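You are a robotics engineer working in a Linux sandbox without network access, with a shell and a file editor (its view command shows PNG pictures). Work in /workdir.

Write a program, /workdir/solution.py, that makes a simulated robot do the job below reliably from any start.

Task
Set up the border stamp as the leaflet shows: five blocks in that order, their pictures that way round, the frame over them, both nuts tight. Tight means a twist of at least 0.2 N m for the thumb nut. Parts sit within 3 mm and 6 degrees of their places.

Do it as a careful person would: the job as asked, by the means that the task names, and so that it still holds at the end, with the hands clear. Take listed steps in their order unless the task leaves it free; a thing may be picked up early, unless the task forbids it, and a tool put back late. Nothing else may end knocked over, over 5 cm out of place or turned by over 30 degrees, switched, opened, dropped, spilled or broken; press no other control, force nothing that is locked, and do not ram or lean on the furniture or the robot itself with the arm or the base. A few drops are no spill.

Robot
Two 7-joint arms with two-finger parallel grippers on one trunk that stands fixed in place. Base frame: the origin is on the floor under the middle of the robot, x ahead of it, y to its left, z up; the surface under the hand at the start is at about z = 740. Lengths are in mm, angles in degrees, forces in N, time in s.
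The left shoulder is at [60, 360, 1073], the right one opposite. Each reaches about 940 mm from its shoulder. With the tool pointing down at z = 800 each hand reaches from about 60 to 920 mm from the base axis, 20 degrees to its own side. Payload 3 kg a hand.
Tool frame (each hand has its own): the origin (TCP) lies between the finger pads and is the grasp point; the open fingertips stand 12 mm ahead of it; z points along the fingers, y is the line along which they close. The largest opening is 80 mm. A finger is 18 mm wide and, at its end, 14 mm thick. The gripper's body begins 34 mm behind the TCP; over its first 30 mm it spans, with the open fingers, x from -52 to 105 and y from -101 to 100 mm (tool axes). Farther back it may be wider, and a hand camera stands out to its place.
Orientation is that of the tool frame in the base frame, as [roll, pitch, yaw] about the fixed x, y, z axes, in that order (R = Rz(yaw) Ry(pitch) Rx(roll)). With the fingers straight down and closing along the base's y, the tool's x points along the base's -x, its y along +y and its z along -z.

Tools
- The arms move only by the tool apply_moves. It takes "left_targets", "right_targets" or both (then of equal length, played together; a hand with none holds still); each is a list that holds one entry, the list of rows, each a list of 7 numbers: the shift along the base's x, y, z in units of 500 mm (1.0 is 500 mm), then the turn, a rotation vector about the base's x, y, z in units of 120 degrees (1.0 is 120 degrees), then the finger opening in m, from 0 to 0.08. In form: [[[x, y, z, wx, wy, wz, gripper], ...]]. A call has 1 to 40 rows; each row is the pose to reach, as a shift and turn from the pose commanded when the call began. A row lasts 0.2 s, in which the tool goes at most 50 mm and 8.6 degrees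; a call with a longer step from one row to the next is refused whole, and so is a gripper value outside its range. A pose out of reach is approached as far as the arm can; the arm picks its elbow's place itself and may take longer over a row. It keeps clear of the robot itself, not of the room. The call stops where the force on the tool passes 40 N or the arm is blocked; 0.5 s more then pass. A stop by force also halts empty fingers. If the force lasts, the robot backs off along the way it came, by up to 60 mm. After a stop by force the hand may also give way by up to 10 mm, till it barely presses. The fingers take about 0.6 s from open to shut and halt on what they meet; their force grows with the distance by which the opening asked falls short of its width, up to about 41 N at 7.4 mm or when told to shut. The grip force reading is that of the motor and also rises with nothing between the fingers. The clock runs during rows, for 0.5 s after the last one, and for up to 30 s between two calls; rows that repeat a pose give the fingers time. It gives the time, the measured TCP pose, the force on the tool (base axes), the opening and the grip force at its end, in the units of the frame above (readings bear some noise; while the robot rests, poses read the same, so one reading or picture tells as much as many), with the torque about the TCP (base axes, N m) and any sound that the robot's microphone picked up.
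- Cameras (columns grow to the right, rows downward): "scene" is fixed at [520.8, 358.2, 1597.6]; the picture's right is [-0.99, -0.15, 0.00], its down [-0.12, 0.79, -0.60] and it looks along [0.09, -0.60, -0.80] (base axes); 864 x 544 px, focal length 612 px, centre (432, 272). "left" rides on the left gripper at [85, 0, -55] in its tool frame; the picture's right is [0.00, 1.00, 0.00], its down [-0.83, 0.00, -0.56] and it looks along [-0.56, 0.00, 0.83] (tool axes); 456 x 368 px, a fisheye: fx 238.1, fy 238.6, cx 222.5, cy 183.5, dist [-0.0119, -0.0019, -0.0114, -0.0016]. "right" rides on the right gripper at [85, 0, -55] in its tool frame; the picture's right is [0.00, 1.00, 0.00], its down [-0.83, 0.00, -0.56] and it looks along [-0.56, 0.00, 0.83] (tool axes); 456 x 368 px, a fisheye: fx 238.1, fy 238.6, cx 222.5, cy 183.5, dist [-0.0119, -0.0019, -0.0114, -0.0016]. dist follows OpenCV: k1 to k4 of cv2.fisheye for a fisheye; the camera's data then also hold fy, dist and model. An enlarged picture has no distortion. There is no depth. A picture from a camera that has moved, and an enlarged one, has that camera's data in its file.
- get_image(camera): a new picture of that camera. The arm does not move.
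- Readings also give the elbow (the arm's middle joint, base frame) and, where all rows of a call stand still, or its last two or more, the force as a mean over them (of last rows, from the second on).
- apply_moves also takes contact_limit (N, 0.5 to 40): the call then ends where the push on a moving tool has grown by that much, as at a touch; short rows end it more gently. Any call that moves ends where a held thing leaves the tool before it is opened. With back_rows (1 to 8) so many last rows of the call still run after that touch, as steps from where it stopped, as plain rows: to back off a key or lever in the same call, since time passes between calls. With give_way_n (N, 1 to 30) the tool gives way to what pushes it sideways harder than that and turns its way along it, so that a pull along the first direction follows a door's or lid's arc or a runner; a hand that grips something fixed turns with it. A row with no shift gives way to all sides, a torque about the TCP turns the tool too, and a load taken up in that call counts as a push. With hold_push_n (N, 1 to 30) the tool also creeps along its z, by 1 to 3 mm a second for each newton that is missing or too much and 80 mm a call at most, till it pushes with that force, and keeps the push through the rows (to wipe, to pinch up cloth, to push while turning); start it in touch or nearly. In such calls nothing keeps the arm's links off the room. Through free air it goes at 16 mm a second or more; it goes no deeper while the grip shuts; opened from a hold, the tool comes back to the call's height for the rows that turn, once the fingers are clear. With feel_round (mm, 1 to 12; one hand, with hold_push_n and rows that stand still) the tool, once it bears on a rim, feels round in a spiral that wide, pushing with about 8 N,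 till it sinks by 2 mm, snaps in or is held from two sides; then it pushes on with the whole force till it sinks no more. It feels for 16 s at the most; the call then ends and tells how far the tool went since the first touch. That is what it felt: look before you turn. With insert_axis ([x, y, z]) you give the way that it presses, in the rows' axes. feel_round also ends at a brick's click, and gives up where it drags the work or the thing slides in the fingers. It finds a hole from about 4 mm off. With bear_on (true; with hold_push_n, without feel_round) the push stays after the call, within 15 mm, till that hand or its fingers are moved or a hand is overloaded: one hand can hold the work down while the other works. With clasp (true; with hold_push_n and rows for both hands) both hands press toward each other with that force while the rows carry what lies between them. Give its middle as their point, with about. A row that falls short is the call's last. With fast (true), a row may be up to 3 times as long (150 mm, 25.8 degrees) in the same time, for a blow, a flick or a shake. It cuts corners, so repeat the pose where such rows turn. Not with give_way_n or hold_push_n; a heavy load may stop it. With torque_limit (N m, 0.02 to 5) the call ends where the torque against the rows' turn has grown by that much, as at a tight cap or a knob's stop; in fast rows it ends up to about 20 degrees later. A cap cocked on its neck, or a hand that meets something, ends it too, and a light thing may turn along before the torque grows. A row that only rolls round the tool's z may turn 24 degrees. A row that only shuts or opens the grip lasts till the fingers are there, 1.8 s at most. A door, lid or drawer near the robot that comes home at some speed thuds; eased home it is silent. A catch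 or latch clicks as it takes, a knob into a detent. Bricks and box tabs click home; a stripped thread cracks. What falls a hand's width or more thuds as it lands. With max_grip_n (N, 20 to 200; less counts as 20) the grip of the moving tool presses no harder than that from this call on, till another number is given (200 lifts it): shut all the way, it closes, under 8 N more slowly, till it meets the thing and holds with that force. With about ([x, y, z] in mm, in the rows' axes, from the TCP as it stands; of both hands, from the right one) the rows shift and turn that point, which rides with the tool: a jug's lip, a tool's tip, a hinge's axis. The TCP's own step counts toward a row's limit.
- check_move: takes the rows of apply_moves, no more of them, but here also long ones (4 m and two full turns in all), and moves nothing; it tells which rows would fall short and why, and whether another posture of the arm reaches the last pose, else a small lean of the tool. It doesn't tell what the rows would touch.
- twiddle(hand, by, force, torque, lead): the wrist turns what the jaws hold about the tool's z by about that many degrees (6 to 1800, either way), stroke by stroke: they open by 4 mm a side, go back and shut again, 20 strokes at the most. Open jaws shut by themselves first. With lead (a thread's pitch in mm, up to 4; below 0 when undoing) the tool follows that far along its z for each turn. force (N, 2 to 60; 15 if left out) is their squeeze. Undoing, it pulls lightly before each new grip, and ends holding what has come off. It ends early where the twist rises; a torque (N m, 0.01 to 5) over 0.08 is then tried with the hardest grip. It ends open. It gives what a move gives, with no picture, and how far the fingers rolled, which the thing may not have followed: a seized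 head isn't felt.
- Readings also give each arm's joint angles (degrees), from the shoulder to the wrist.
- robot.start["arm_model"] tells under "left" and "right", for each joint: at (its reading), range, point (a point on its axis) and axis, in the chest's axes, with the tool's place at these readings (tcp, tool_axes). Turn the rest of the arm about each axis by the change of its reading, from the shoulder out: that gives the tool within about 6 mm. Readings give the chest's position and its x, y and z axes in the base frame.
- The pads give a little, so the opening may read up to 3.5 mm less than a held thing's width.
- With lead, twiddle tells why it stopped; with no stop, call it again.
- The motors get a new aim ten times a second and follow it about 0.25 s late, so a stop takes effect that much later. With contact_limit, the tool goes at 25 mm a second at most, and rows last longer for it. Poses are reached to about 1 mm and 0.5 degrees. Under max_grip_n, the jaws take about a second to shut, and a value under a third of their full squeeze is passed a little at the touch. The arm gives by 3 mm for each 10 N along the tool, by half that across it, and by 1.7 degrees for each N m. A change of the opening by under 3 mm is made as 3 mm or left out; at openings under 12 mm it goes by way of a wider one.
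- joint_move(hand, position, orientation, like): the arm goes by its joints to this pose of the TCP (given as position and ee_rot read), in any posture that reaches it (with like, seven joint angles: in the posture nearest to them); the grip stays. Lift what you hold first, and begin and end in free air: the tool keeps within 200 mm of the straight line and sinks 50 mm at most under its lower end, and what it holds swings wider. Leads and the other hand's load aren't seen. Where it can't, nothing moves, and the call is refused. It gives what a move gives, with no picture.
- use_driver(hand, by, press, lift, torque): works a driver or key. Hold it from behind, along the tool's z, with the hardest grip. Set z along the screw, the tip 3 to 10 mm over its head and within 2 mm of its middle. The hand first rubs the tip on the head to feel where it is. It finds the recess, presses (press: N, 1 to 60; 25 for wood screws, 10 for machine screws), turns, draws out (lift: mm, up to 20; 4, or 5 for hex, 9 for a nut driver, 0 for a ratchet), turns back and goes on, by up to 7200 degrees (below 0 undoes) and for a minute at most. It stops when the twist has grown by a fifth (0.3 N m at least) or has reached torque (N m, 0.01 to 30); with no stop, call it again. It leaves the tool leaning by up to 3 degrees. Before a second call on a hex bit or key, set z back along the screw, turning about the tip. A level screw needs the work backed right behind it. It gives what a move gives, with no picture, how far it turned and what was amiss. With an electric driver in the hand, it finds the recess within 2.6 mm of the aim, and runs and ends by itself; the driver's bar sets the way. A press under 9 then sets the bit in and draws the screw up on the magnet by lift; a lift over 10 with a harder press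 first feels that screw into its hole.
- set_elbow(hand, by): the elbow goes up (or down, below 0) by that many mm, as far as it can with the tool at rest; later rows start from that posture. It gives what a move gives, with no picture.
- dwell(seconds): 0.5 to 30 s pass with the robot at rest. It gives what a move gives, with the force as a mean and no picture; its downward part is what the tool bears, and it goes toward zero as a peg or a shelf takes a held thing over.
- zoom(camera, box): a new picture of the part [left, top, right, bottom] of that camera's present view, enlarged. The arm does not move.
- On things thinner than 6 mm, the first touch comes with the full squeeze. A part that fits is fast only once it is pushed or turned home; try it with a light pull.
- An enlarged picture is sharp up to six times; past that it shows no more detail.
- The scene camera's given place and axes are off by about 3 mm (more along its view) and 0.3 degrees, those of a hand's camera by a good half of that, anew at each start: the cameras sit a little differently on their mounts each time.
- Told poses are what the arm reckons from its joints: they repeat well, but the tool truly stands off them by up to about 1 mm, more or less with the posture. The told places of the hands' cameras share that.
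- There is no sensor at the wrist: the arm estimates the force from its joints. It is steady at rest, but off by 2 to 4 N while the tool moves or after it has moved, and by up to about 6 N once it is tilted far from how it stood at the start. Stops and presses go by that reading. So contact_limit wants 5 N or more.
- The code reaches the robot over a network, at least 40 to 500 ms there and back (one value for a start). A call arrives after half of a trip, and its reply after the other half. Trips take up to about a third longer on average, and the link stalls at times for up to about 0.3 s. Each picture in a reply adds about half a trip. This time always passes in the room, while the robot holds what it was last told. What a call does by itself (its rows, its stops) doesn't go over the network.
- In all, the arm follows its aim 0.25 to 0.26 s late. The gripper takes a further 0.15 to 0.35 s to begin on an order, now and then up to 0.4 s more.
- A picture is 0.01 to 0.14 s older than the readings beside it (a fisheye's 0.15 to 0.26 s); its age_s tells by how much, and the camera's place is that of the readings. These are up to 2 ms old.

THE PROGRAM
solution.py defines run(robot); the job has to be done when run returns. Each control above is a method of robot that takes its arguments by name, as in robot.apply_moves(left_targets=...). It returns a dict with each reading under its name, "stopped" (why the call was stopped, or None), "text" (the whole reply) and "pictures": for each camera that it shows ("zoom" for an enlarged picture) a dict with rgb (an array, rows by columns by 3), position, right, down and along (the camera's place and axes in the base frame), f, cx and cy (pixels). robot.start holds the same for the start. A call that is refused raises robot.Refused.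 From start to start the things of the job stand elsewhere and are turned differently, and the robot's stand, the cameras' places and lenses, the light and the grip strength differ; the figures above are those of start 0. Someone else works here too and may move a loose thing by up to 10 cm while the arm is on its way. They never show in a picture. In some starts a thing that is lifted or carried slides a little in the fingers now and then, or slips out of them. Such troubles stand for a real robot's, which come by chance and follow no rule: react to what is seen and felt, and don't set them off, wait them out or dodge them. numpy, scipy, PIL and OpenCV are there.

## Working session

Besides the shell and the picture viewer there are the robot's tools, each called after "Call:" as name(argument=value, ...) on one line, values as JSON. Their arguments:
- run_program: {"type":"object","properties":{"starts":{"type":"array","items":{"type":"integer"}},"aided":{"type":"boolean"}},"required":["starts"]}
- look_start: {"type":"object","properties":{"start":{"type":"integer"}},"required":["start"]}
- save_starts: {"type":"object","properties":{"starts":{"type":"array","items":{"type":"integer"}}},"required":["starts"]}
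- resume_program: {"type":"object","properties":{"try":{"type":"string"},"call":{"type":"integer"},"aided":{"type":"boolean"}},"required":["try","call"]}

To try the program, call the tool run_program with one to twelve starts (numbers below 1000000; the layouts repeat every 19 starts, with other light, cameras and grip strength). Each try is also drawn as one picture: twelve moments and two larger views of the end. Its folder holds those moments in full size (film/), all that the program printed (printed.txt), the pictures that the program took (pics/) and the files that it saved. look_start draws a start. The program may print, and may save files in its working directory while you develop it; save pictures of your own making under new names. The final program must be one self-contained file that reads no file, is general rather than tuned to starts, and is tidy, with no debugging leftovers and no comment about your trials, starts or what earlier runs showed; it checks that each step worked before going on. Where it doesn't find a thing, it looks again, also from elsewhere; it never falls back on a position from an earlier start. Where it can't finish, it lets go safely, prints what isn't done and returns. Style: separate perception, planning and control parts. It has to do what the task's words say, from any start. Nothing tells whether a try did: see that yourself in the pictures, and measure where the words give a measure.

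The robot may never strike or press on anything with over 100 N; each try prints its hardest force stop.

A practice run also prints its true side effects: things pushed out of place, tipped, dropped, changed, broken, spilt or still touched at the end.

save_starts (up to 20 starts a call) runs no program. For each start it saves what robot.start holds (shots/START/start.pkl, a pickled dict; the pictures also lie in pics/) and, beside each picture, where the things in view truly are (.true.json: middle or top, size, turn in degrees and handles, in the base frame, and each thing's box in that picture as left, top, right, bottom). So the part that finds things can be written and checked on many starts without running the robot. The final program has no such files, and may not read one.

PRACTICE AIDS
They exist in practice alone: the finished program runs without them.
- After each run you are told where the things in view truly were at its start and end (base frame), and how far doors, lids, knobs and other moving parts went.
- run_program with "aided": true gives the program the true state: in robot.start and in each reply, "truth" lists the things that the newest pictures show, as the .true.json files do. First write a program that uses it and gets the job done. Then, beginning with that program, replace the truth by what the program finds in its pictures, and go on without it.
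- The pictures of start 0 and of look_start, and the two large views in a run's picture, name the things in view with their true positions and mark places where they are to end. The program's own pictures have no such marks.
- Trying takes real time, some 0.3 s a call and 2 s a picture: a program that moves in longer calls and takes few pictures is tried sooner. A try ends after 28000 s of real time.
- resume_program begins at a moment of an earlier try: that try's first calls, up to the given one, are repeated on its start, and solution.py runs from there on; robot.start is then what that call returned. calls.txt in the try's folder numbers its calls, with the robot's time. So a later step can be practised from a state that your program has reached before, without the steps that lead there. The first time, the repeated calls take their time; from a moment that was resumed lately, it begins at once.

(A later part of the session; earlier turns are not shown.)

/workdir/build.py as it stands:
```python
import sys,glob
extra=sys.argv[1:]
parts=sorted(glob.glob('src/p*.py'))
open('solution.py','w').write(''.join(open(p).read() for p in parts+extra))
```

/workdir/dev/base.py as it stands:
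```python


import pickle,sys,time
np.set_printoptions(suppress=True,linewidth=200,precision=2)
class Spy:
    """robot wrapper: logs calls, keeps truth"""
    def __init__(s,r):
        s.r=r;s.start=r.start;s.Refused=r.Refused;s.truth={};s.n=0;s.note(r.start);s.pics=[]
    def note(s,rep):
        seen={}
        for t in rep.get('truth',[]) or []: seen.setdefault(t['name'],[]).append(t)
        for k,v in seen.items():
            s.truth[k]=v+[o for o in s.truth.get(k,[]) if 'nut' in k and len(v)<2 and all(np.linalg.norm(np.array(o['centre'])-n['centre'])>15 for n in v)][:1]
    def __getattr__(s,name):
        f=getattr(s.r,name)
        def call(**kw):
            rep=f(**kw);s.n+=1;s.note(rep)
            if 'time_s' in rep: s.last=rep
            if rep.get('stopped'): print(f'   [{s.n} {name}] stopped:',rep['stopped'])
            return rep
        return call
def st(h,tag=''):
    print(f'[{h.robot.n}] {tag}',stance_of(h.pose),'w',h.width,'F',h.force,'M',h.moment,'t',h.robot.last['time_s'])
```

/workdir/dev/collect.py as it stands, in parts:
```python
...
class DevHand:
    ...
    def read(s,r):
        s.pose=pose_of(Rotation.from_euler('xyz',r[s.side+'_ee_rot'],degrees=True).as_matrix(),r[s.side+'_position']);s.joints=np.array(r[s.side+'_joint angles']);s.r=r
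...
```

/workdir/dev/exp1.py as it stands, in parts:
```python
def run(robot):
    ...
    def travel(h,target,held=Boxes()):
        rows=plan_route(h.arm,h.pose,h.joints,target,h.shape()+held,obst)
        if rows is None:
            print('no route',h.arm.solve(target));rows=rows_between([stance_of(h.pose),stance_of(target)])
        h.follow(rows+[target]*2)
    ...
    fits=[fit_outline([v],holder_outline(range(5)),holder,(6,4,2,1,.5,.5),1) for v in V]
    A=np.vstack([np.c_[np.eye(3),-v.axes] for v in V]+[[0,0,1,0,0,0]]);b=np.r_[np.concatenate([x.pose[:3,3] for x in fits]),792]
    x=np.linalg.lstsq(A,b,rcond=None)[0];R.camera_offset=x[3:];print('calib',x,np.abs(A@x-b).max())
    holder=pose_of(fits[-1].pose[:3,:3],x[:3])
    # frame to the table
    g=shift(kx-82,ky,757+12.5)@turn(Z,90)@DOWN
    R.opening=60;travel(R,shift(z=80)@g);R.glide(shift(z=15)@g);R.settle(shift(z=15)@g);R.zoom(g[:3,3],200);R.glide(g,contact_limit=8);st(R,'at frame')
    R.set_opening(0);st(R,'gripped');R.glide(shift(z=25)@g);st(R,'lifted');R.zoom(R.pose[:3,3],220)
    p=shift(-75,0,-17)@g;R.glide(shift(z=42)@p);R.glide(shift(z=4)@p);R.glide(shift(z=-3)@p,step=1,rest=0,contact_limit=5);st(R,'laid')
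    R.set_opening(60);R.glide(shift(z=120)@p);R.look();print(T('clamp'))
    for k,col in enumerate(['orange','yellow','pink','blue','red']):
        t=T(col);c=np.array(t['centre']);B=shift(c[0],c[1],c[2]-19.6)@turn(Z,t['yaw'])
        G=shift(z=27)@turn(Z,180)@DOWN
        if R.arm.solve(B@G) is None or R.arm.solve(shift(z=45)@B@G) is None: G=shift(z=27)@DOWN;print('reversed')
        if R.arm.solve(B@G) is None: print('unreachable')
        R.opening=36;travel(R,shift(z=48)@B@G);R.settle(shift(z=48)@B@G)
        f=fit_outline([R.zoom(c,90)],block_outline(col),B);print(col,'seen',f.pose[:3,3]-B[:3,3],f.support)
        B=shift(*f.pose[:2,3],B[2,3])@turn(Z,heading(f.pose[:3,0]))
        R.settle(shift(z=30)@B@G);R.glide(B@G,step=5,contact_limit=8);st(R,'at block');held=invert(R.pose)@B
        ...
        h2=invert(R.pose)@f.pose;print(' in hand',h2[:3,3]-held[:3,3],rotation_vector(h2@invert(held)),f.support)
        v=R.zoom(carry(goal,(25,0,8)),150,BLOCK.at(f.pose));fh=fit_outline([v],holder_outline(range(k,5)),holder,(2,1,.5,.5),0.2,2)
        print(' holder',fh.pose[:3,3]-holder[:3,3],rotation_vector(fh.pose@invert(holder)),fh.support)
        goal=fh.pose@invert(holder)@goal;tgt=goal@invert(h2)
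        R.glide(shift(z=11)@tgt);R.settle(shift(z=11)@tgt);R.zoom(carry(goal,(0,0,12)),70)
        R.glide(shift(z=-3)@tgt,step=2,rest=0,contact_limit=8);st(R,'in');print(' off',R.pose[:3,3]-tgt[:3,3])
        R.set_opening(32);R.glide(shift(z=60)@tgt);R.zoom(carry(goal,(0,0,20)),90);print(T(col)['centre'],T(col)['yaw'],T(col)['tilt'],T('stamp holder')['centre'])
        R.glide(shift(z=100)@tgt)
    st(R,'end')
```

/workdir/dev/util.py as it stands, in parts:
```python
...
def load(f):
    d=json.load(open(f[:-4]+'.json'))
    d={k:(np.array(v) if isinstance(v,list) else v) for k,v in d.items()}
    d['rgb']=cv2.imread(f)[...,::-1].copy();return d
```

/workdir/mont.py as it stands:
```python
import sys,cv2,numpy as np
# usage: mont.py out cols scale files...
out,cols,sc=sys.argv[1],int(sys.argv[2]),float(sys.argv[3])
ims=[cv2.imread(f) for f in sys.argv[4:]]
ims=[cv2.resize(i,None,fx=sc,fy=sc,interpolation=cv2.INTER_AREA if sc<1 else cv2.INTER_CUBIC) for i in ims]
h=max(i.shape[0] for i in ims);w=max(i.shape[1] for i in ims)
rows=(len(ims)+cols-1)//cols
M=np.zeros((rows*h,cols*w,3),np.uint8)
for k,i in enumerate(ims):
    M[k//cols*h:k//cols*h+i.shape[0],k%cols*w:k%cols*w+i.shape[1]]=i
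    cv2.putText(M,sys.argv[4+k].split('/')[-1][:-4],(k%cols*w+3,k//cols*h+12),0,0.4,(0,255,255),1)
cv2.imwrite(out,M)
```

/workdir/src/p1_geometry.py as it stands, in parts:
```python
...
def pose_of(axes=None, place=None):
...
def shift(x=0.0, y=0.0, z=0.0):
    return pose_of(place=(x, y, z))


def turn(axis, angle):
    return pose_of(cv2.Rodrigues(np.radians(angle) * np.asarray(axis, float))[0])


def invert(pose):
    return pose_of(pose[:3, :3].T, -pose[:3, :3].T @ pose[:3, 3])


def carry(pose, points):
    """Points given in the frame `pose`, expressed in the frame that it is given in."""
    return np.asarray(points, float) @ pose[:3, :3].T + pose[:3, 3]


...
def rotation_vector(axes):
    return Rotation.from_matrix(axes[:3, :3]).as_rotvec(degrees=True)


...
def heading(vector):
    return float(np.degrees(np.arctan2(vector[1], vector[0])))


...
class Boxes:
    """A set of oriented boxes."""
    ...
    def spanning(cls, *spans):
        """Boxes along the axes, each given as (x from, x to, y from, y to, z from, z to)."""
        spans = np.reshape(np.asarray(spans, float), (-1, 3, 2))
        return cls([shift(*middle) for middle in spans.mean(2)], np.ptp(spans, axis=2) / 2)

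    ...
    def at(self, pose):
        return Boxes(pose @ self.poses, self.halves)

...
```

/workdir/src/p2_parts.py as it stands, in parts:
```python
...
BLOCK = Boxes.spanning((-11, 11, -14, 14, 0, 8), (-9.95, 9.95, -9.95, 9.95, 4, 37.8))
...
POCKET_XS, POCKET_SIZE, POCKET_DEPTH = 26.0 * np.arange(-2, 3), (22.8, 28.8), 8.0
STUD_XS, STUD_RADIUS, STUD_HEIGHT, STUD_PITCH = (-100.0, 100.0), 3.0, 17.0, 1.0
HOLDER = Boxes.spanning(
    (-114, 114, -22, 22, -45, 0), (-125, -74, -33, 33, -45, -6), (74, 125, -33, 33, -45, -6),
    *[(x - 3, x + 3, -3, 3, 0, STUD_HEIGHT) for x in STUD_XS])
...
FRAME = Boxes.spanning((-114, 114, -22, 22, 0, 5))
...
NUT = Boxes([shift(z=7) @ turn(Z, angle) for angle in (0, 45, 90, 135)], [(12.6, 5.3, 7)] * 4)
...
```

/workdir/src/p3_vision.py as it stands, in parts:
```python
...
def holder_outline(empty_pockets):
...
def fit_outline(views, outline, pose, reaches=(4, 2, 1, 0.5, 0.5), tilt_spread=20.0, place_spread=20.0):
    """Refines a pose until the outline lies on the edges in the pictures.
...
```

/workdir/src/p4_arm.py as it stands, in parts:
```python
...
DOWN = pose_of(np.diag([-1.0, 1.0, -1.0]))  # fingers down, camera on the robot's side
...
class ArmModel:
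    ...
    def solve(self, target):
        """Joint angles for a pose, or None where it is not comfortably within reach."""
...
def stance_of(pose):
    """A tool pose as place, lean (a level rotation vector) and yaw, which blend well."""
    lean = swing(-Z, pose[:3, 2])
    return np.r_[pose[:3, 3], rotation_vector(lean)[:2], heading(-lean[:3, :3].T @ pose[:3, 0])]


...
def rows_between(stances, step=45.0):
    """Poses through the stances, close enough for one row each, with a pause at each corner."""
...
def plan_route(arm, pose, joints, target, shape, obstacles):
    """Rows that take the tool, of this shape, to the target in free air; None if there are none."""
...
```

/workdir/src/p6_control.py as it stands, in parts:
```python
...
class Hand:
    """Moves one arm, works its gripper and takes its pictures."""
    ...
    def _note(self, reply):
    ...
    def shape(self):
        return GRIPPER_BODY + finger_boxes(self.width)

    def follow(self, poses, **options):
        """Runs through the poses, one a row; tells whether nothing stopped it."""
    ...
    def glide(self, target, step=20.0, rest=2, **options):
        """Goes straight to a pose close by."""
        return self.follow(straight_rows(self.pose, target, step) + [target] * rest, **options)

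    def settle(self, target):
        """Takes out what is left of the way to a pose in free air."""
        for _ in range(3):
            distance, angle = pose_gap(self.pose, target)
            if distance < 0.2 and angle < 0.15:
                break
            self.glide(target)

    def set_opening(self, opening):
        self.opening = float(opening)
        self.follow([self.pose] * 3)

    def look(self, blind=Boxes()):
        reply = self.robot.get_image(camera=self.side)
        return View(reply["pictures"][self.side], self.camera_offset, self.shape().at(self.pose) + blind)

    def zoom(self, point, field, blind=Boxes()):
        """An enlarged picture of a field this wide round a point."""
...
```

```bash
cd /workdir && d=$(ls -d runs/*/ | tail -1); cat $d/out.txt; ls $d/pics | grep png | tr '\n' ' '
```

```text
calib [ 648.51 -147.96  792.     -0.51   -0.88   -0.92] 0.26921547422466574
[17] at frame [ 565.5 -148.8  769.3    0.    -0.1   90. ] w 60.0 F [0.  0.7 2.6] M [ 0.09  0.   -0.08] t 24.8
[18] gripped [ 565.5 -148.9  769.4    0.    -0.1   90. ] w 43.0 F [0.2 0.9 2.8] M [ 0.08 -0.01 -0.09] t 26.5
[19] lifted [ 565.9 -149.1  794.4   -0.     0.2   90. ] w 43.0 F [-0.2  2.6 -1.3] M [-0.18 -0.12 -0.02] t 27.9
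   [23 apply_moves] stopped: stopped in row 6 (right hand): the force on the tool changed by as much as was asked; the commanded pose now lies on the row's line, as far along as the tool got
[23] laid [ 491.4 -148.9  752.4    0.     0.    89.9] w 43.0 F [-0.3  0.3  0.8] M [-0.1  -0.07 -0.14] t 32.9
{'name': 'clamp frame', 'centre': [491.0, -149.0, 743.0], 'size': [228.0, 44.0, 5.0], 'yaw': -90.0, 'tilt': 0, 'foot_top_z': [740.0, 745.0]}
orange seen [ 0.8   0.22 -0.53] 1.0
[35] at block [ 739.   -253.5   773.7    -0.11   -0.26  112.8 ] w 36.1 F [-0.4  0.5  1.4] M [ 0.08 -0.01 -0.15] t 49.1
[36] gripped [ 739.1  -253.5   773.7    -0.21    0.24  112.8 ] w 19.3 F [-0.3  0.9  1.9] M [ 0.01 -0.03 -0.17] t 50.6
 in hand [-1.05 -1.38  1.42] [0.49 0.23 0.05] 0.8217821782178217
 holder [-0.34  0.33  0.17] [ 0.01  0.   -0.21] 0.2532894736842105
   [50 apply_moves] stopped: stopped in row 4 (right hand): the force on the tool changed by as much as was asked; the commanded pose now lies on the row's line, as far along as the tool got
[50] in [648.2 -96.4 819.5  -0.2   0.   90. ] w 19.3 F [0.  0.3 2.3] M [ 0.03  0.14 -0.03] t 65.8
 off [0.84 0.1  7.88]
[692.0, -127.0, 758.0] -77.0 92 [654.0, -149.0, 779.0]
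yellow seen [-0.25  0.32 -0.71] 1.0
[63] at block [760.9  -51.1  774.3   -0.02  -0.2   -6.7 ] w 36.3 F [0.5 1.6 2.4] M [-0.07 -0.09  0.16] t 83.4
[64] gripped [760.9  -51.1  774.3   -0.02  -0.2   -6.7 ] w 19.6 F [0.5 1.5 2.3] M [-0.07 -0.07  0.15] t 85.0
 in hand [-0.21 -0.75  1.36] [-0.28 -0.46  0.03] 0.8738738738738738
 holder [ 1.68  0.21 -0.16] [-0.  -0.  -0.3] 0.2727272727272727
   [78 apply_moves] stopped: stopped in row 3 (right hand): the force on the tool changed by as much as was asked; the commanded pose now lies on the row's line, as far along as the tool got
[78] in [ 649.8 -121.6  820.4   -0.7   -0.3   89.9] w 19.6 F [0.2 1.5 2.3] M [-0.08  0.25 -0.18] t 101.5
 off [ 0.06 -0.17  8.45]
[656.0, -123.0, 808.0] -90.0 20 [654.0, -149.0, 779.0]
pink seen [ 0.38  0.27 -0.72] 1.0
[91] at block [ 675.1  -467.7   774.2    -0.06    0.29   12.3 ] w 36.6 F [0.8 0.8 2.3] M [-0.03  0.03  0.03] t 118.5
[92] gripped [ 675.1  -467.7   774.2    -0.06    0.29   12.3 ] w 19.6 F [0.7 0.7 2.3] M [-0.02  0.03  0.04] t 120.1
 in hand [-0.23 -1.02  1.08] [ 0.05 -0.26  0.56] 0.963302752293578
 holder [ 1.47  0.21 -0.03] [-0.    0.    0.35] 0.2885375494071146
   [106 apply_moves] stopped: stopped in row 5 (right hand): the force on the tool changed by as much as was asked; the commanded pose now lies on the row's line, as far along as the tool got
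[106] in [ 648.9  -147.2   820.     -0.7     0.09   91.2 ] w 19.3 F [-0.8 -0.3  0.8] M [0.1  0.08 0.  ] t 136.4
 off [-0.18 -0.15  8.16]
[656.0, -149.0, 808.0] -90.0 20 [654.0, -149.0, 779.0]
reversed
blue seen [ 0.03 -0.16 -0.17] 1.0
[119] at block [672.3   18.9  773.5   -0.18   0.08  65.9 ] w 36.3 F [0.9 1.2 1.5] M [-0.08  0.08  0.06] t 152.6
[120] gripped [672.3   18.9  773.6   -0.18   0.08  65.9 ] w 19.6 F [1.  1.2 1.5] M [-0.08  0.07  0.08] t 154.2
 in hand [-0.51 -1.15  1.48] [0.39 1.37 0.29] 0.6237623762376238
 holder [ 0.88 -0.08  0.  ] [0.01 0.   0.04] 0.3058823529411765
   [134 apply_moves] stopped: stopped in row 5 (right hand): the force on the tool changed by as much as was asked; the commanded pose now lies on the row's line, as far along as the tool got
[134] in [ 648.8  -174.2   819.9     0.8     0.51   90.5 ] w 19.6 F [0.4 1.8 2. ] M [-0.11 -0.04 -0.15] t 169.4
 off [0.08 0.75 8.18]
[706.0, -205.0, 758.0] 117.0 92 [654.0, -149.0, 779.0]
reversed
unreachable
no route None
red seen [-0.11  0.66 -1.18] 1.0
[148] at block [ 732.5    35.1   837.6     0.38   -0.14 -110.2 ] w 36.6 F [ 0.6  0.6 -0.1] M [-0.11  0.2  -0.07] t 186.4
[149] gripped [ 732.5    35.1   837.6     0.38   -0.14 -110.2 ] w 0.0 F [ 0.6  0.5 -0.1] M [-0.1   0.21 -0.08] t 188.0
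 in hand [0. 0. 0.] [ 0. -0. -0.] 0.0
 holder [ 0.37 -0.44 -0.01] [-0.01 -0.    1.3 ] 0.18396226415094338
[164] in [ 619.2  -164.8   870.7    -0.71   -0.12  133.1 ] w 0.0 F [0.5 1.3 2.3] M [-0.01  0.04  0.04] t 208.7
 off [-0.73  0.45 -3.56]
[750.0, 77.0, 767.0] -152.0 0 [654.0, -149.0, 779.0]
[168] end [ 619.5  -165.3   974.3    -0.72   -0.26  133.  ] w 32.0 F [-0.1  0.3 -1.8] M [ 0.06 -0.05 -0.18] t 213.6
000_left.png 000_right.png 000_scene.png 004_zoom.png 006_zoom.png 010_zoom.png 012_zoom.png 020_zoom.png 024_zoom.png 032_right.png 038_zoom.png 053_zoom.png 054_zoom.png 059_zoom.png 064_zoom.png 071_zoom.png 087_zoom.png 088_zoom.png 093_zoom.png 098_zoom.png 105_zoom.png 120_zoom.png 121_zoom.png 126_zoom.png 131_zoom.png 138_zoom.png 152_zoom.png 153_zoom.png 158_zoom.png 163_zoom.png 171_zoom.png 185_zoom.png 186_zoom.png 192_zoom.png 196_zoom.png 
```

```bash
cd /workdir && P=runs/013_start0/pics; python3 mont.py tmp.png 4 1 $P/020_zoom.png $P/024_zoom.png $P/038_zoom.png $P/053_zoom.png $P/054_zoom.png $P/059_zoom.png $P/120_zoom.png $P/121_zoom.png; cat runs/013_start0/calls.txt | sed -n 15,40p | cut -c1-150
```

```text
15 23.1 s apply_moves
16 23.1 s zoom
17 24.8 s apply_moves
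18 26.5 s apply_moves
19 27.9 s apply_moves
20 27.9 s zoom
21 29.7 s apply_moves
22 31.1 s apply_moves
23 32.9 s apply_moves
24 34.5 s apply_moves
25 36.7 s apply_moves
26 36.8 s get_image
27 39.6 s apply_moves
28 40.8 s apply_moves
29 41.9 s apply_moves
30 43.1 s apply_moves
31 43.1 s zoom
32 44.4 s apply_moves
33 45.5 s apply_moves
34 46.7 s apply_moves
35 49.1 s apply_moves
36 50.6 s apply_moves
37 52.4 s apply_moves
38 54.4 s apply_moves
39 55.9 s apply_moves
40 57.1 s apply_moves
```

View /workdir/tmp.png

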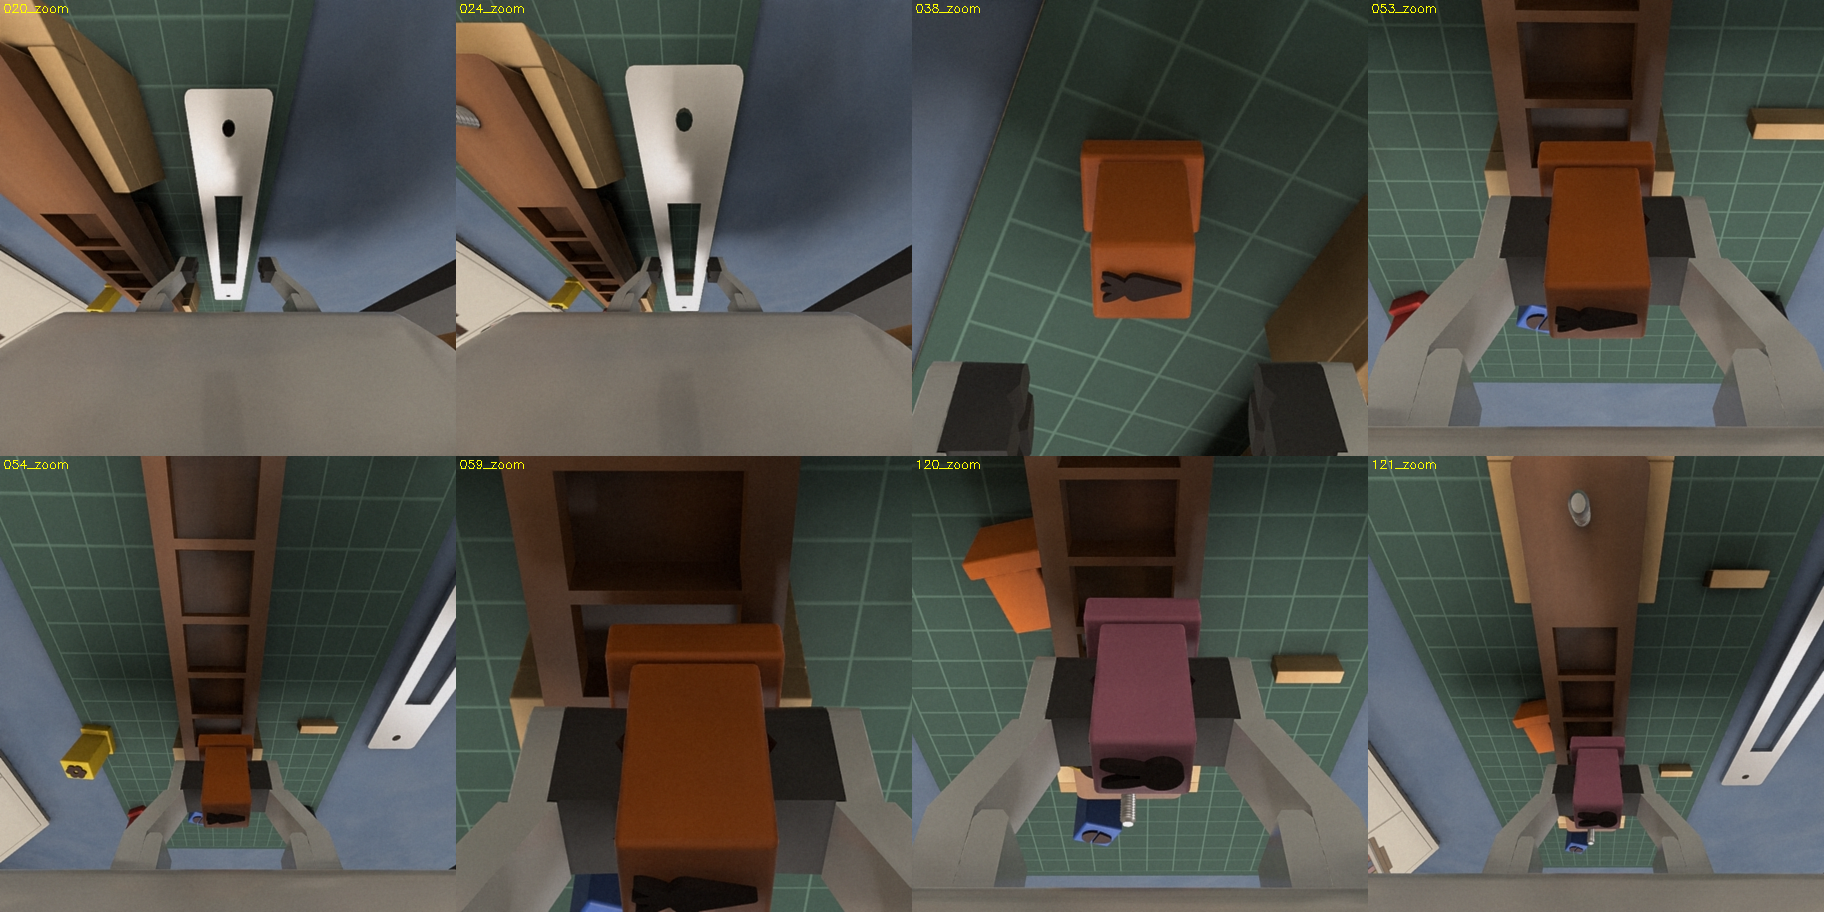

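```bash
cd /workdir
python3 - <<'E'
s=open('dev/exp1.py').read()
s=s.replace("shift(-75,0,-17)","shift(-110,0,-17)").replace("['orange','yellow','pink','blue','red']","['orange','yellow','pink','blue']")
s=s.replace("    st(R,'end')\n","""    st(R,'end')
    holder=fh.pose
    c=T('clamp')['centre'];F=shift(c[0],c[1],740)@turn(Z,T('clamp')['yaw']);g=F@shift(z=13)@turn(Z,180)@DOWN
    R.opening=60;travel(R,shift(z=70)@g);R.settle(shift(z=70)@g)
    f=fit_outline([R.zoom(carry(F,(40,0,0)),200)],frame_outline,F,(4,2,1,.5,.5));print('frame',f.pose[:3,3]-F[:3,3],rotation_vector(f.pose@invert(F)),f.support)
    F=shift(*f.pose[:2,3],740)@turn(Z,heading(f.pose[:3,0]));g=F@shift(z=12.5)@turn(Z,180)@DOWN
    R.glide(shift(z=10)@g);R.settle(shift(z=10)@g);R.glide(g,step=2,contact_limit=6);st(R,'at frame');held=invert(R.pose)@F
    R.set_opening(0);st(R,'gripped');R.glide(shift(z=110)@g,step=30);st(R,'lifted')
    tgt=holder@invert(held);side=shift(-50,0,50)@tgt;R.glide(side,step=30);R.settle(side)
    f=fit_outline([R.zoom(carry(R.pose@held,(55,0,0)),130)],frame_outline,R.pose@held,(3,2,1,.5,.5));h2=invert(R.pose)@f.pose
    print(' in hand',h2[:3,3]-held[:3,3],rotation_vector(h2@invert(held)),f.support)
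    blocks=Boxes()
    for k in range(4): blocks=blocks+BLOCK.at(holder@shift(POCKET_XS[k],0,-8))
    fh=fit_outline([R.zoom(carry(holder,(45,0,0)),180,FRAME.at(f.pose)+blocks)],holder_outline([4]),holder,(2,1,.5,.5),0.2,2)
    print(' holder',fh.pose[:3,3]-holder[:3,3],rotation_vector(fh.pose@invert(holder)),fh.support)
    tgt=fh.pose@invert(h2);R.glide(shift(z=45)@tgt);R.glide(shift(z=36)@tgt);R.settle(shift(z=35)@tgt);R.zoom(carry(holder,(50,0,30)),130)
    R.glide(shift(z=-3)@tgt,step=3,rest=0,contact_limit=8);st(R,'on');print(' off',R.pose[:3,3]-tgt[:3,3]);R.zoom(carry(holder,(50,0,0)),150)
    print(T('clamp'))
""")
open('dev/exp1.py','w').write(s)
E
python3 build.py dev/base.py dev/exp1.py && python3 -c "import solution"
```

```text
(no output)
```

Call:
run_program(starts=[0], aided=true)

```text
start 0: the program ran to its end; ended at 211 s after 164 calls; force stops 0; side effects: stamp frame is still touched; picture: runs/014_start0/film.png
truly, at the start (base frame, mm): orange carrot block middle [732.0, -254.0, 767.0], turned -67.0 degrees; yellow flower block middle [755.0, -51.0, 767.0], turned 174.0 degrees; pink rabbit block middle [669.0, -468.0, 767.0], turned -167.0 degrees; blue egg block middle [666.0, 19.0, 767.0], turned 66.0 degrees; red heart block middle [744.0, 77.0, 767.0], turned -151.0 degrees; clamp frame middle [566.0, -149.0, 759.0], turned -90.0 degrees; thumb nut middle [547.0, 72.0, 754.0], turned -133.0 degrees; thumb nut middle [765.0, -402.0, 754.0], turned 77.0 degrees; green star block middle [653.0, -329.0, 767.0], turned -90.0 degrees; stamp holder middle [648.0, -149.0, 779.0], turned -90.0 degrees; stamp kit board middle [648.0, -149.0, 763.0], turned -90.0 degrees
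truly, at the end (base frame, mm): orange carrot block middle [648.0, -96.0, 805.0], turned -90.0 degrees; yellow flower block middle [648.0, -122.0, 805.0], turned -90.0 degrees; pink rabbit block middle [648.0, -148.0, 805.0], turned -90.0 degrees; blue egg block middle [648.0, -175.0, 805.0], turned 90.0 degrees; red heart block middle [744.0, 77.0, 767.0], turned -151.0 degrees; clamp frame middle [649.0, -148.0, 796.0], turned -90.0 degrees; thumb nut middle [547.0, 72.0, 754.0], turned -133.0 degrees; thumb nut middle [765.0, -402.0, 754.0], turned 77.0 degrees; stamp holder middle [648.0, -148.0, 779.0], turned -90.0 degrees; stamp kit board middle [648.0, -149.0, 763.0], turned -90.0 degrees; green star block middle [653.0, -329.0, 767.0], turned -90.0 degrees; stamp leaflet middle [961.0, -107.0, 873.0], turned -95.0 degrees
```

```bash
cd /workdir && d=$(ls -d runs/*/ | tail -1); cat $d/out.txt | cut -c1-150; ls $d/pics | grep png | tr '\n' ' '
```

```text
calib [ 648.55 -148.02  792.     -0.52   -1.07   -0.96] 0.5219298635472569
[17] at frame [ 565.9 -149.7  769.6    0.2    0.1   90.1] w 60.0 F [0.1 0.9 2.8] M [ 0.02 -0.02 -0.11] t 24.8
[18] gripped [ 565.9 -149.8  769.6    0.2    0.1   90.2] w 43.0 F [0.3 1.1 2.6] M [-0.07 -0.01 -0.12] t 26.3
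[19] lifted [ 566.4 -148.8  794.4   -0.3    0.    89.6] w 43.0 F [ 0.   2.4 -1.4] M [-0.17 -0.01 -0.02] t 27.7
   [23 apply_moves] stopped: stopped in row 7 (right hand): the force on the tool changed by as much as was asked; the commanded pose now lies on the 
[23] laid [ 456.7 -148.6  752.4    0.    -0.1   90.1] w 43.0 F [-0.4  0.   2.4] M [ 0.2  -0.07 -0.17] t 33.4
{'name': 'clamp frame', 'centre': [457.0, -147.0, 743.0], 'size': [228.0, 44.0, 5.0], 'yaw': -90.0, 'tilt': 0, 'foot_top_z': [740.0, 745.0]}
orange seen [ 1.03  0.06 -0.48] 1.0
[35] at block [ 732.8  -253.8   774.5     0.04   -0.09  112.8 ] w 36.1 F [0.2 0.7 2. ] M [-0.06  0.09  0.05] t 49.8
[36] gripped [ 732.8  -253.8   774.4     0.04   -0.09  112.8 ] w 19.6 F [0.2 0.7 2. ] M [-0.05  0.09  0.06] t 51.2
 in hand [-1.08 -0.73  1.59] [ 0.15 -0.59 -0.43] 0.8137254901960784
 holder [0.34 0.03 0.06] [-0.01  0.   -0.04] 0.9013157894736842
[50] in [648.8  -96.2  812.2   -0.8    0.21  89.4 ] w 19.6 F [-2.  -0.3  7.1] M [-0.16  0.11 -0.06] t 67.1
 off [ 0.77  0.29 -0.37]
[649.0, -96.0, 805.0] -90.0 0 [648.0, -149.0, 779.0]
yellow seen [-0.46  0.89 -0.88] 1.0
[63] at block [754.3  -49.7  774.1   -0.06   0.31  -6.6 ] w 36.6 F [-0.3  0.2  2.3] M [ 0.05  0.1  -0.02] t 85.5
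[64] gripped [754.3  -49.7  774.    -0.06   0.31  -6.6 ] w 19.6 F [-0.5  0.2  2.2] M [ 0.07  0.09 -0.01] t 87.1
 in hand [-0.71 -0.4   1.62] [-0.27 -0.73  0.26] 0.87
 holder [ 0.47  0.28 -0.1 ] [-0.01  0.   -0.17] 0.8931297709923665
   [78 apply_moves] stopped: stopped in row 8 (right hand): the force on the tool changed by as much as was asked; the commanded pose now lies on the 
[78] in [ 648.7  -122.2   812.1    -1.2    -0.31   90.3 ] w 19.6 F [1.3 1.1 2.6] M [-0.21  0.17 -0.03] t 105.0
 off [ 0.55  0.09 -0.03]
[649.0, -123.0, 805.0] -90.0 0 [648.0, -149.0, 779.0]
pink seen [ 0.31  0.64 -0.89] 1.0
[91] at block [ 669.1  -467.    775.     -0.12    0.08   12.5 ] w 36.6 F [1.  1.2 1.2] M [ 0.07  0.07 -0.11] t 122.2
[92] gripped [ 668.5  -467.    774.7     0.2     0.04   12.6 ] w 19.3 F [0.6 0.9 0.3] M [ 0.11  0.07 -0.09] t 123.8
 in hand [-0.26 -0.17  1.26] [-0.3   2.31  0.08] 1.0
 holder [ 0.41  0.29 -0.25] [-0.    0.   -0.16] 0.7874015748031497
   [106 apply_moves] stopped: stopped in row 7 (right hand): the force on the tool changed by as much as was asked; the commanded pose now lies on the
[106] in [ 647.9  -149.5   813.      2.     -0.41   89.69] w 19.3 F [-1.2 -1.1  1.5] M [0.13 0.   0.06] t 140.9
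 off [-0.36 -0.3   0.43]
[648.0, -148.0, 805.0] -90.0 0 [648.0, -148.0, 779.0]
reversed
blue seen [-0.   -0.28 -0.13] 0.9908256880733946
[119] at block [666.4   18.8  774.6    0.06  -0.36  66.3 ] w 36.3 F [-0.5  0.2  2.6] M [-0.07  0.07 -0.06] t 156.9
[120] gripped [666.1   19.   773.7    0.06  -0.36  66.3 ] w 19.6 F [-0.7  0.3  2.7] M [-0.05  0.02 -0.07] t 158.5
 in hand [-1.38 -1.07  0.48] [ 0.23  1.36 -0.43] 0.6078431372549019
 holder [0.42 0.36 0.02] [ 0.02  0.   -0.29] 0.5502958579881657
   [134 apply_moves] stopped: stopped in row 7 (right hand): the force on the tool changed by as much as was asked; the commanded pose now lies on the
[134] in [ 648.3  -174.7   811.5     1.4    -0.01   89.5 ] w 19.6 F [-0.3  1.5  2. ] M [0.04 0.03 0.02] t 174.5
 off [ 0.04  0.7  -0.24]
[648.0, -175.0, 805.0] 90.0 0 [648.0, -148.0, 779.0]
[138] end [ 648.2  -175.2   910.9     1.3    -0.01   89.4 ] w 32.4 F [ 0.9  0.8 -0.6] M [ 0.08  0.1  -0.24] t 179.2
frame [ 0.05  0.11 -0.51] [-0.34 -0.17  0.05] 1.0
[148] at frame [ 457.5 -146.9  753.4    0.1   -0.4   89.8] w 60.5 F [-0.4  1.6  1.4] M [-0.09 -0.05  0.08] t 191.9
[149] gripped [ 457.5 -146.9  753.     0.1   -0.4   89.8] w 43.0 F [-0.3  1.9  1.3] M [-0.14 -0.13  0.04] t 193.6
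[150] lifted [ 456.7 -146.9  861.9   -0.4    0.2   90.4] w 43.0 F [ 0.3  1.4 -2.2] M [ 0.01 -0.04 -0.16] t 195.4
 in hand [-0.14 -0.95  0.88] [0.59 0.04 0.11] 0.9777227722772277
 holder [-0.38 -0.01 -0.26] [0.   0.   0.33] 0.8888888888888888
[163] on [ 648.8 -147.6  806.2    0.3   -0.    89.9] w 43.0 F [-1.1  0.4  6.5] M [-0.31 -0.06 -0.23] t 210.6
 off [0.55 0.19 0.17]
{'name': 'clamp frame', 'centre': [649.0, -148.0, 796.0], 'size': [228.0, 44.0, 5.0], 'yaw': -90.0, 'tilt': 0, 'foot_top_z': [793.0, 798.0]}
000_left.png 000_right.png 000_scene.png 004_zoom.png 006_zoom.png 010_zoom.png 012_zoom.png 020_zoom.png 024_zoom.png 032_right.png 038_zoom.png 052_zoom.png 053_zoom.png 059_zoom.png 064_zoom.png 072_zoom.png 087_zoom.png 088_zoom.png 093_zoom.png 098_zoom.png 105_zoom.png 119_zoom.png 120_zoom.png 126_zoom.png 131_zoom.png 137_zoom.png 151_zoom.png 152_zoom.png 158_zoom.png 162_zoom.png 169_zoom.png 183_zoom.png 184_zoom.png 190_zoom.png 193_zoom.png 
```

```bash
cd /workdir
cat > dev/exp2.py <<'E'
def run(robot):
    sys.stdout=open('out.txt','w',buffering=1)
    now=robot.start;robot=Spy(robot);robot.start=pickle.load(open('/workdir/shots/0/start.pkl','rb'))
    R=Hand(robot,'right');R._note(now);R.camera_offset=np.array([-0.52,-1.07,-0.96]);R.opening=0
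    holder=shift(648.5,-147.9,792)@turn(Z,-90)
    obst=Boxes.spanning((0,1200,-900,900,600,790))+HOLDER.at(holder)+Boxes.spanning((-65,65,-12,12,0,32)).at(holder)
    def travel(h,target,held=Boxes()):
        rows=plan_route(h.arm,h.pose,h.joints,target,h.shape()+held,obst)
        if rows is None:
            print('no route',h.arm.solve(target));rows=rows_between([stance_of(h.pose),stance_of(target)])
        h.follow(rows+[target]*2)
    def tw(**kw):
        r=robot.twiddle(hand='right',**kw);R._note(r);print('TW',kw,r['text'][:500].replace('\n',' | '),[k for k in r if not k.startswith(('left','right'))]);st(R)
    R.set_opening(56);R.glide(shift(z=80)@R.pose)
    for c,sx in (((765,-402),100),((547,72),-100)):
        N=shift(*c,747);g=shift(z=17)@N@turn(Z,90 if sx>0 else 30)@DOWN
        R.opening=45;travel(R,shift(z=45)@g);R.settle(shift(z=45)@g)
        f=fit_outline([R.zoom(carry(N,(0,0,7)),70)],nut_outline,N,(3,2,1,.5),0.3,3);print('nut',f.pose[:3,3]-N[:3,3],f.support)
        R.glide(shift(z=20)@g);R.settle(shift(z=20)@g);R.glide(g,step=5,contact_limit=8);held=invert(R.pose)@N
        R.set_opening(0);st(R,'gripped');R.glide(shift(z=90)@g,step=30)
        top=holder@shift(sx,0,STUD_HEIGHT);tgt=shift(*top[:3,3])@turn(Z,0 if sx>0 else 60)@invert(held)
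        travel(R,shift(z=60)@tgt,NUT.at(held));R.glide(shift(z=25)@tgt);R.settle(shift(z=25)@tgt)
        v=R.zoom(carry(R.pose@held,(0,0,7)),60);f=fit_outline([v],nut_outline,R.pose@held,(3,2,1,.5),1,3);h2=invert(R.pose)@f.pose
        print(' in hand',h2[:3,3]-held[:3,3],rotation_vector(h2@invert(held)),f.support)
        R.zoom(top[:3,3],60);R.look()
        tgt=shift(*top[:3,3])@shift(*(R.pose[:3,3]-f.pose[:3,3]))@pose_of(tgt[:3,:3])
        R.glide(shift(z=3)@tgt);R.settle(shift(z=3)@tgt);R.zoom(top[:3,3],60)
        R.glide(shift(z=-8)@tgt,step=1,rest=0,contact_limit=6);st(R,'touch');print(' off',R.pose[:3,3]-tgt[:3,3]);R.zoom(top[:3,3],60)
        print(robot.truth['thumb nut'])
        tw(by=360,lead=1.0,force=15,torque=0.35);R.zoom(top[:3,3],70);print(robot.truth['thumb nut'])
        for k in range(4):
            tw(by=1800,lead=1.0,force=15,torque=0.35);R.zoom(top[:3,3],70);print(robot.truth['thumb nut'])
            if R.stopped: break
        R.opening=45;R.glide(shift(z=70)@R.pose)
E
python3 build.py dev/base.py dev/exp2.py && python3 -c "import solution"; tail -3 runs/014_start0/calls.txt
```

```text
162 207.4 s zoom
163 210.6 s apply_moves
164 210.6 s zoom
```

Call:
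resume_program(try="014_start0", call=163, aided=true)

```text
start 0: the program ran to its end; ended at 358 s after 66 calls; force stops 0; side effects: none; picture: runs/015_start0/film.png
truly, at the start (base frame, mm): orange carrot block middle [732.0, -254.0, 767.0], turned -67.0 degrees; yellow flower block middle [755.0, -51.0, 767.0], turned 174.0 degrees; pink rabbit block middle [669.0, -468.0, 767.0], turned -167.0 degrees; blue egg block middle [666.0, 19.0, 767.0], turned 66.0 degrees; red heart block middle [744.0, 77.0, 767.0], turned -151.0 degrees; clamp frame middle [566.0, -149.0, 759.0], turned -90.0 degrees; thumb nut middle [547.0, 72.0, 754.0], turned -133.0 degrees; thumb nut middle [765.0, -402.0, 754.0], turned 77.0 degrees; green star block middle [653.0, -329.0, 767.0], turned -90.0 degrees; stamp holder middle [648.0, -149.0, 779.0], turned -90.0 degrees; stamp kit board middle [648.0, -149.0, 763.0], turned -90.0 degrees
truly, at the end (base frame, mm): orange carrot block middle [648.0, -97.0, 805.0], turned -89.0 degrees; yellow flower block middle [648.0, -123.0, 805.0], turned -90.0 degrees; pink rabbit block middle [648.0, -149.0, 805.0], turned -90.0 degrees; blue egg block middle [648.0, -176.0, 805.0], turned 90.0 degrees; red heart block middle [744.0, 77.0, 767.0], turned -151.0 degrees; clamp frame middle [649.0, -149.0, 795.0], turned -90.0 degrees; thumb nut middle [860.0, 44.0, 747.0], turned -110.0 degrees; thumb nut middle [651.0, -297.0, 754.0], turned 155.0 degrees; stamp holder middle [648.0, -149.0, 779.0], turned -90.0 degrees; stamp kit board middle [648.0, -149.0, 763.0], turned -90.0 degrees; green star block middle [653.0, -329.0, 767.0], turned -90.0 degrees; stamp leaflet middle [961.0, -107.0,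 873.0], turned -95.0 degrees
```

```bash
cd /workdir && d=$(ls -d runs/*/ | tail -1); cat $d/out.txt | cut -c1-700; ls $d/pics | grep png | tr '\n' ' '
```

```text
nut [ 1.4   1.57 -1.73] 0.8218390804597702
[13] gripped [ 764.5 -402.4  764.6    0.    -0.1   90.4] w 25.5 F [-0.2  0.5  1.4] M [ 0.13 -0.16 -0.16] t 228.7
 in hand [-2.8  -0.42  1.96] [-0.47  0.24  0.67] 0.660377358490566
   [28 apply_moves] stopped: stopped in row 9 (right hand): the force on the tool changed by as much as was asked; the commanded pose now lies on the row's line, as far along as the tool got
[28] touch [ 647.7 -251.2  826.1   -0.1   -0.    90.3] w 25.5 F [0.2 0.9 2. ] M [ 0.    0.04 -0.19] t 244.8
 off [ 0.12  0.05 -2.34]
[{'name': 'thumb nut', 'centre': [547.0, 72.0, 754.0], 'size': [27.0, 27.0, 14.0], 'yaw': -133.0, 'tilt': 0, 'foot_top_z': [747.0, 761.0]}, {'name': 'thumb nut', 'centre': [648.0, -251.0, 816.0], 'size': [27.0, 27.0, 14.0], 'yaw': 76.0, 'tilt': 2, 'foot_top_z': [808.0, 823.0]}]
   [30 twiddle] stopped: the grip shut on nothing
TW {'by': 360, 'lead': 1.0, 'force': 15, 'torque': 0.35} time_s: 268.2 | left_position: [379.9, 399.6, 1049.8] | left_ee_rot: [-180.0, 0.0, -179.9] | left_wrist_force: [0.7, -0.7, 1.4] | left_mean force: [0.65, -0.72, 1.36] | left_moment: [0.04, 0.14, -0.04] | left_width: 80.0 | left_finger_force: 0.1 | left_joint angles: [11.1, -42.4, -17.4, 158.6, -13.1, 63.0, 4.1] | left_elbow: [-87.1, 414.0, 1360.1] | right_position: [647.8, -251.9, 823.1] | right_ee_rot: [-179.6, 0.1, -119.7] | right_wrist_force: [0.5, 0.7, 1.2] | right_mean force: [0.44, 0.68, 1.18] | right_moment: [-0.02, ['stopped', 'text', 'time_s', 'chest position', 'chest axes', 'fingers rolled', 'strokes', 'truth', 'pictures']
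[30]  [ 647.8  -251.9   823.1    -0.11   -0.4    60.3 ] w 0.0 F [0.5 0.7 1.2] M [-0.02  0.2   0.02] t 268.2
[{'name': 'thumb nut', 'centre': [547.0, 72.0, 754.0], 'size': [27.0, 27.0, 14.0], 'yaw': -133.0, 'tilt': 0, 'foot_top_z': [747.0, 761.0]}, {'name': 'thumb nut', 'centre': [651.0, -297.0, 754.0], 'size': [27.0, 27.0, 14.0], 'yaw': 155.0, 'tilt': 180, 'foot_top_z': [747.0, 761.0]}]
   [32 twiddle] stopped: the jaws are shut, and hold nothing
TW {'by': 1800, 'lead': 1.0, 'force': 15, 'torque': 0.35} time_s: 270.4 | left_position: [379.9, 399.6, 1049.7] | left_ee_rot: [-180.0, 0.0, -179.9] | left_wrist_force: [0.7, -0.8, 1.5] | left_mean force: [0.65, -0.75, 1.36] | left_moment: [0.06, 0.15, -0.04] | left_width: 80.0 | left_finger_force: 0.1 | left_joint angles: [11.1, -42.4, -17.4, 158.6, -13.1, 63.0, 4.1] | left_elbow: [-87.1, 414.0, 1360.1] | right_position: [647.8, -251.9, 823.1] | right_ee_rot: [-179.6, 0.1, -119.7] | right_wrist_force: [0.4, 0.7, 1.2] | right_mean force: [0.44, 0.7, 1.16] | right_moment: [-0.03,  ['stopped', 'text', 'time_s', 'chest position', 'chest axes', 'fingers rolled', 'strokes', 'truth', 'pictures']
[32]  [ 647.8  -251.9   823.1    -0.11   -0.4    60.3 ] w 0.0 F [0.4 0.7 1.2] M [-0.03  0.21  0.01] t 270.4
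[{'name': 'thumb nut', 'centre': [547.0, 72.0, 754.0], 'size': [27.0, 27.0, 14.0], 'yaw': -133.0, 'tilt': 0, 'foot_top_z': [747.0, 761.0]}, {'name': 'thumb nut', 'centre': [651.0, -297.0, 754.0], 'size': [27.0, 27.0, 14.0], 'yaw': 155.0, 'tilt': 180, 'foot_top_z': [747.0, 761.0]}]
nut [ 0.87  1.12 -2.2 ] 0.8448275862068966
[45] gripped [547.3  71.2 763.3   0.    0.   29.8] w 25.3 F [0.  0.8 0.3] M [0.04 0.02 0.03] t 287.4
 in hand [-5.28 -1.3   3.6 ] [ 0.05  0.84 -1.14] 0.39375
   [60 apply_moves] stopped: stopped in row 11 (right hand): the force on the tool changed by as much as was asked; the commanded pose now lies on the row's line, as far along as the tool got
[60] touch [648.  -52.6 825.3  -0.2  -0.1  89.7] w 25.3 F [-0.4 -0.7  1.6] M [-0.03 -0.04  0.06] t 304.5
 off [-0.01  0.59 -3.72]
[{'name': 'thumb nut', 'centre': [648.0, -53.0, 816.0], 'size': [27.0, 27.0, 14.0], 'yaw': -75.0, 'tilt': 0, 'foot_top_z': [809.0, 823.0]}, {'name': 'thumb nut', 'centre': [651.0, -297.0, 754.0], 'size': [27.0, 27.0, 14.0], 'yaw': 155.0, 'tilt': 180, 'foot_top_z': [747.0, 761.0]}]
TW {'by': 360, 'lead': 1.0, 'force': 15, 'torque': 0.35} time_s: 324.0 | left_position: [379.9, 399.7, 1049.7] | left_ee_rot: [-180.0, 0.0, -179.9] | left_wrist_force: [-0.1, 0.7, 1.3] | left_mean force: [-0.05, 0.63, 1.19] | left_moment: [-0.01, 0.08, 0.07] | left_width: 80.0 | left_finger_force: 0.0 | left_joint angles: [11.1, -42.4, -17.4, 158.6, -13.1, 63.0, 4.1] | left_elbow: [-87.1, 414.0, 1360.1] | right_position: [642.3, -48.0, 826.3] | right_ee_rot: [-179.8, 0.1, 89.5] | right_wrist_force: [0.7, 0.6, 0.1] | right_mean force: [0.52, 0.97, 0.5] | right_moment: [0.04, 0.07 ['stopped', 'text', 'time_s', 'chest position', 'chest axes', 'fingers rolled', 'strokes', 'truth', 'pictures']
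[62]  [642.3 -48.  826.3  -0.1   0.2 -90.5] w 40.2 F [0.7 0.6 0.1] M [ 0.04  0.07 -0.01] t 324.0
[{'name': 'thumb nut', 'centre': [645.0, -40.0, 811.0], 'size': [27.0, 27.0, 14.0], 'yaw': -21.0, 'tilt': 65, 'foot_top_z': [791.0, 831.0]}, {'name': 'thumb nut', 'centre': [651.0, -297.0, 754.0], 'size': [27.0, 27.0, 14.0], 'yaw': 155.0, 'tilt': 180, 'foot_top_z': [747.0, 761.0]}]
   [64 twiddle] stopped: the grip shut on nothing
TW {'by': 1800, 'lead': 1.0, 'force': 15, 'torque': 0.35} time_s: 356.3 | left_position: [379.9, 399.6, 1049.7] | left_ee_rot: [-180.0, 0.0, -179.9] | left_wrist_force: [-0.3, 0.5, 0.1] | left_mean force: [-0.34, 0.47, 0.06] | left_moment: [-0.04, -0.16, -0.06] | left_width: 80.0 | left_finger_force: 0.0 | left_joint angles: [11.0, -42.3, -17.4, 158.6, -13.0, 63.0, 4.1] | left_elbow: [-87.1, 414.0, 1360.1] | right_position: [646.5, -47.5, 826.8] | right_ee_rot: [179.7, -0.4, -100.6] | right_wrist_force: [0.1, 0.0, 1.2] | right_mean force: [0.08, -0.08, 1.22] | right_moment: [0.1, ['stopped', 'text', 'time_s', 'chest position', 'chest axes', 'fingers rolled', 'strokes', 'truth', 'pictures']
[64]  [646.5  -47.5  826.8   -0.34   0.37  79.4 ] w 0.0 F [0.1 0.  1.2] M [ 0.1  -0.03 -0.16] t 356.3
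[{'name': 'thumb nut', 'centre': [860.0, 44.0, 747.0], 'size': [27.0, 27.0, 14.0], 'yaw': -110.0, 'tilt': 0, 'foot_top_z': [740.0, 754.0]}, {'name': 'thumb nut', 'centre': [651.0, -297.0, 754.0], 'size': [27.0, 27.0, 14.0], 'yaw': 155.0, 'tilt': 180, 'foot_top_z': [747.0, 761.0]}]
200_zoom.png 215_zoom.png 216_zoom.png 217_right.png 222_zoom.png 224_zoom.png 227_zoom.png 229_zoom.png 235_zoom.png 249_zoom.png 250_zoom.png 251_right.png 257_zoom.png 259_zoom.png 262_zoom.png 265_zoom.png 
```

```bash
cd /workdir && P=runs/015_start0/pics; python3 mont.py tmp.png 4 1 $P/200_zoom.png $P/215_zoom.png $P/216_zoom.png $P/224_zoom.png $P/249_zoom.png $P/250_zoom.png $P/259_zoom.png $P/262_zoom.png
```

```text
(no output)
```

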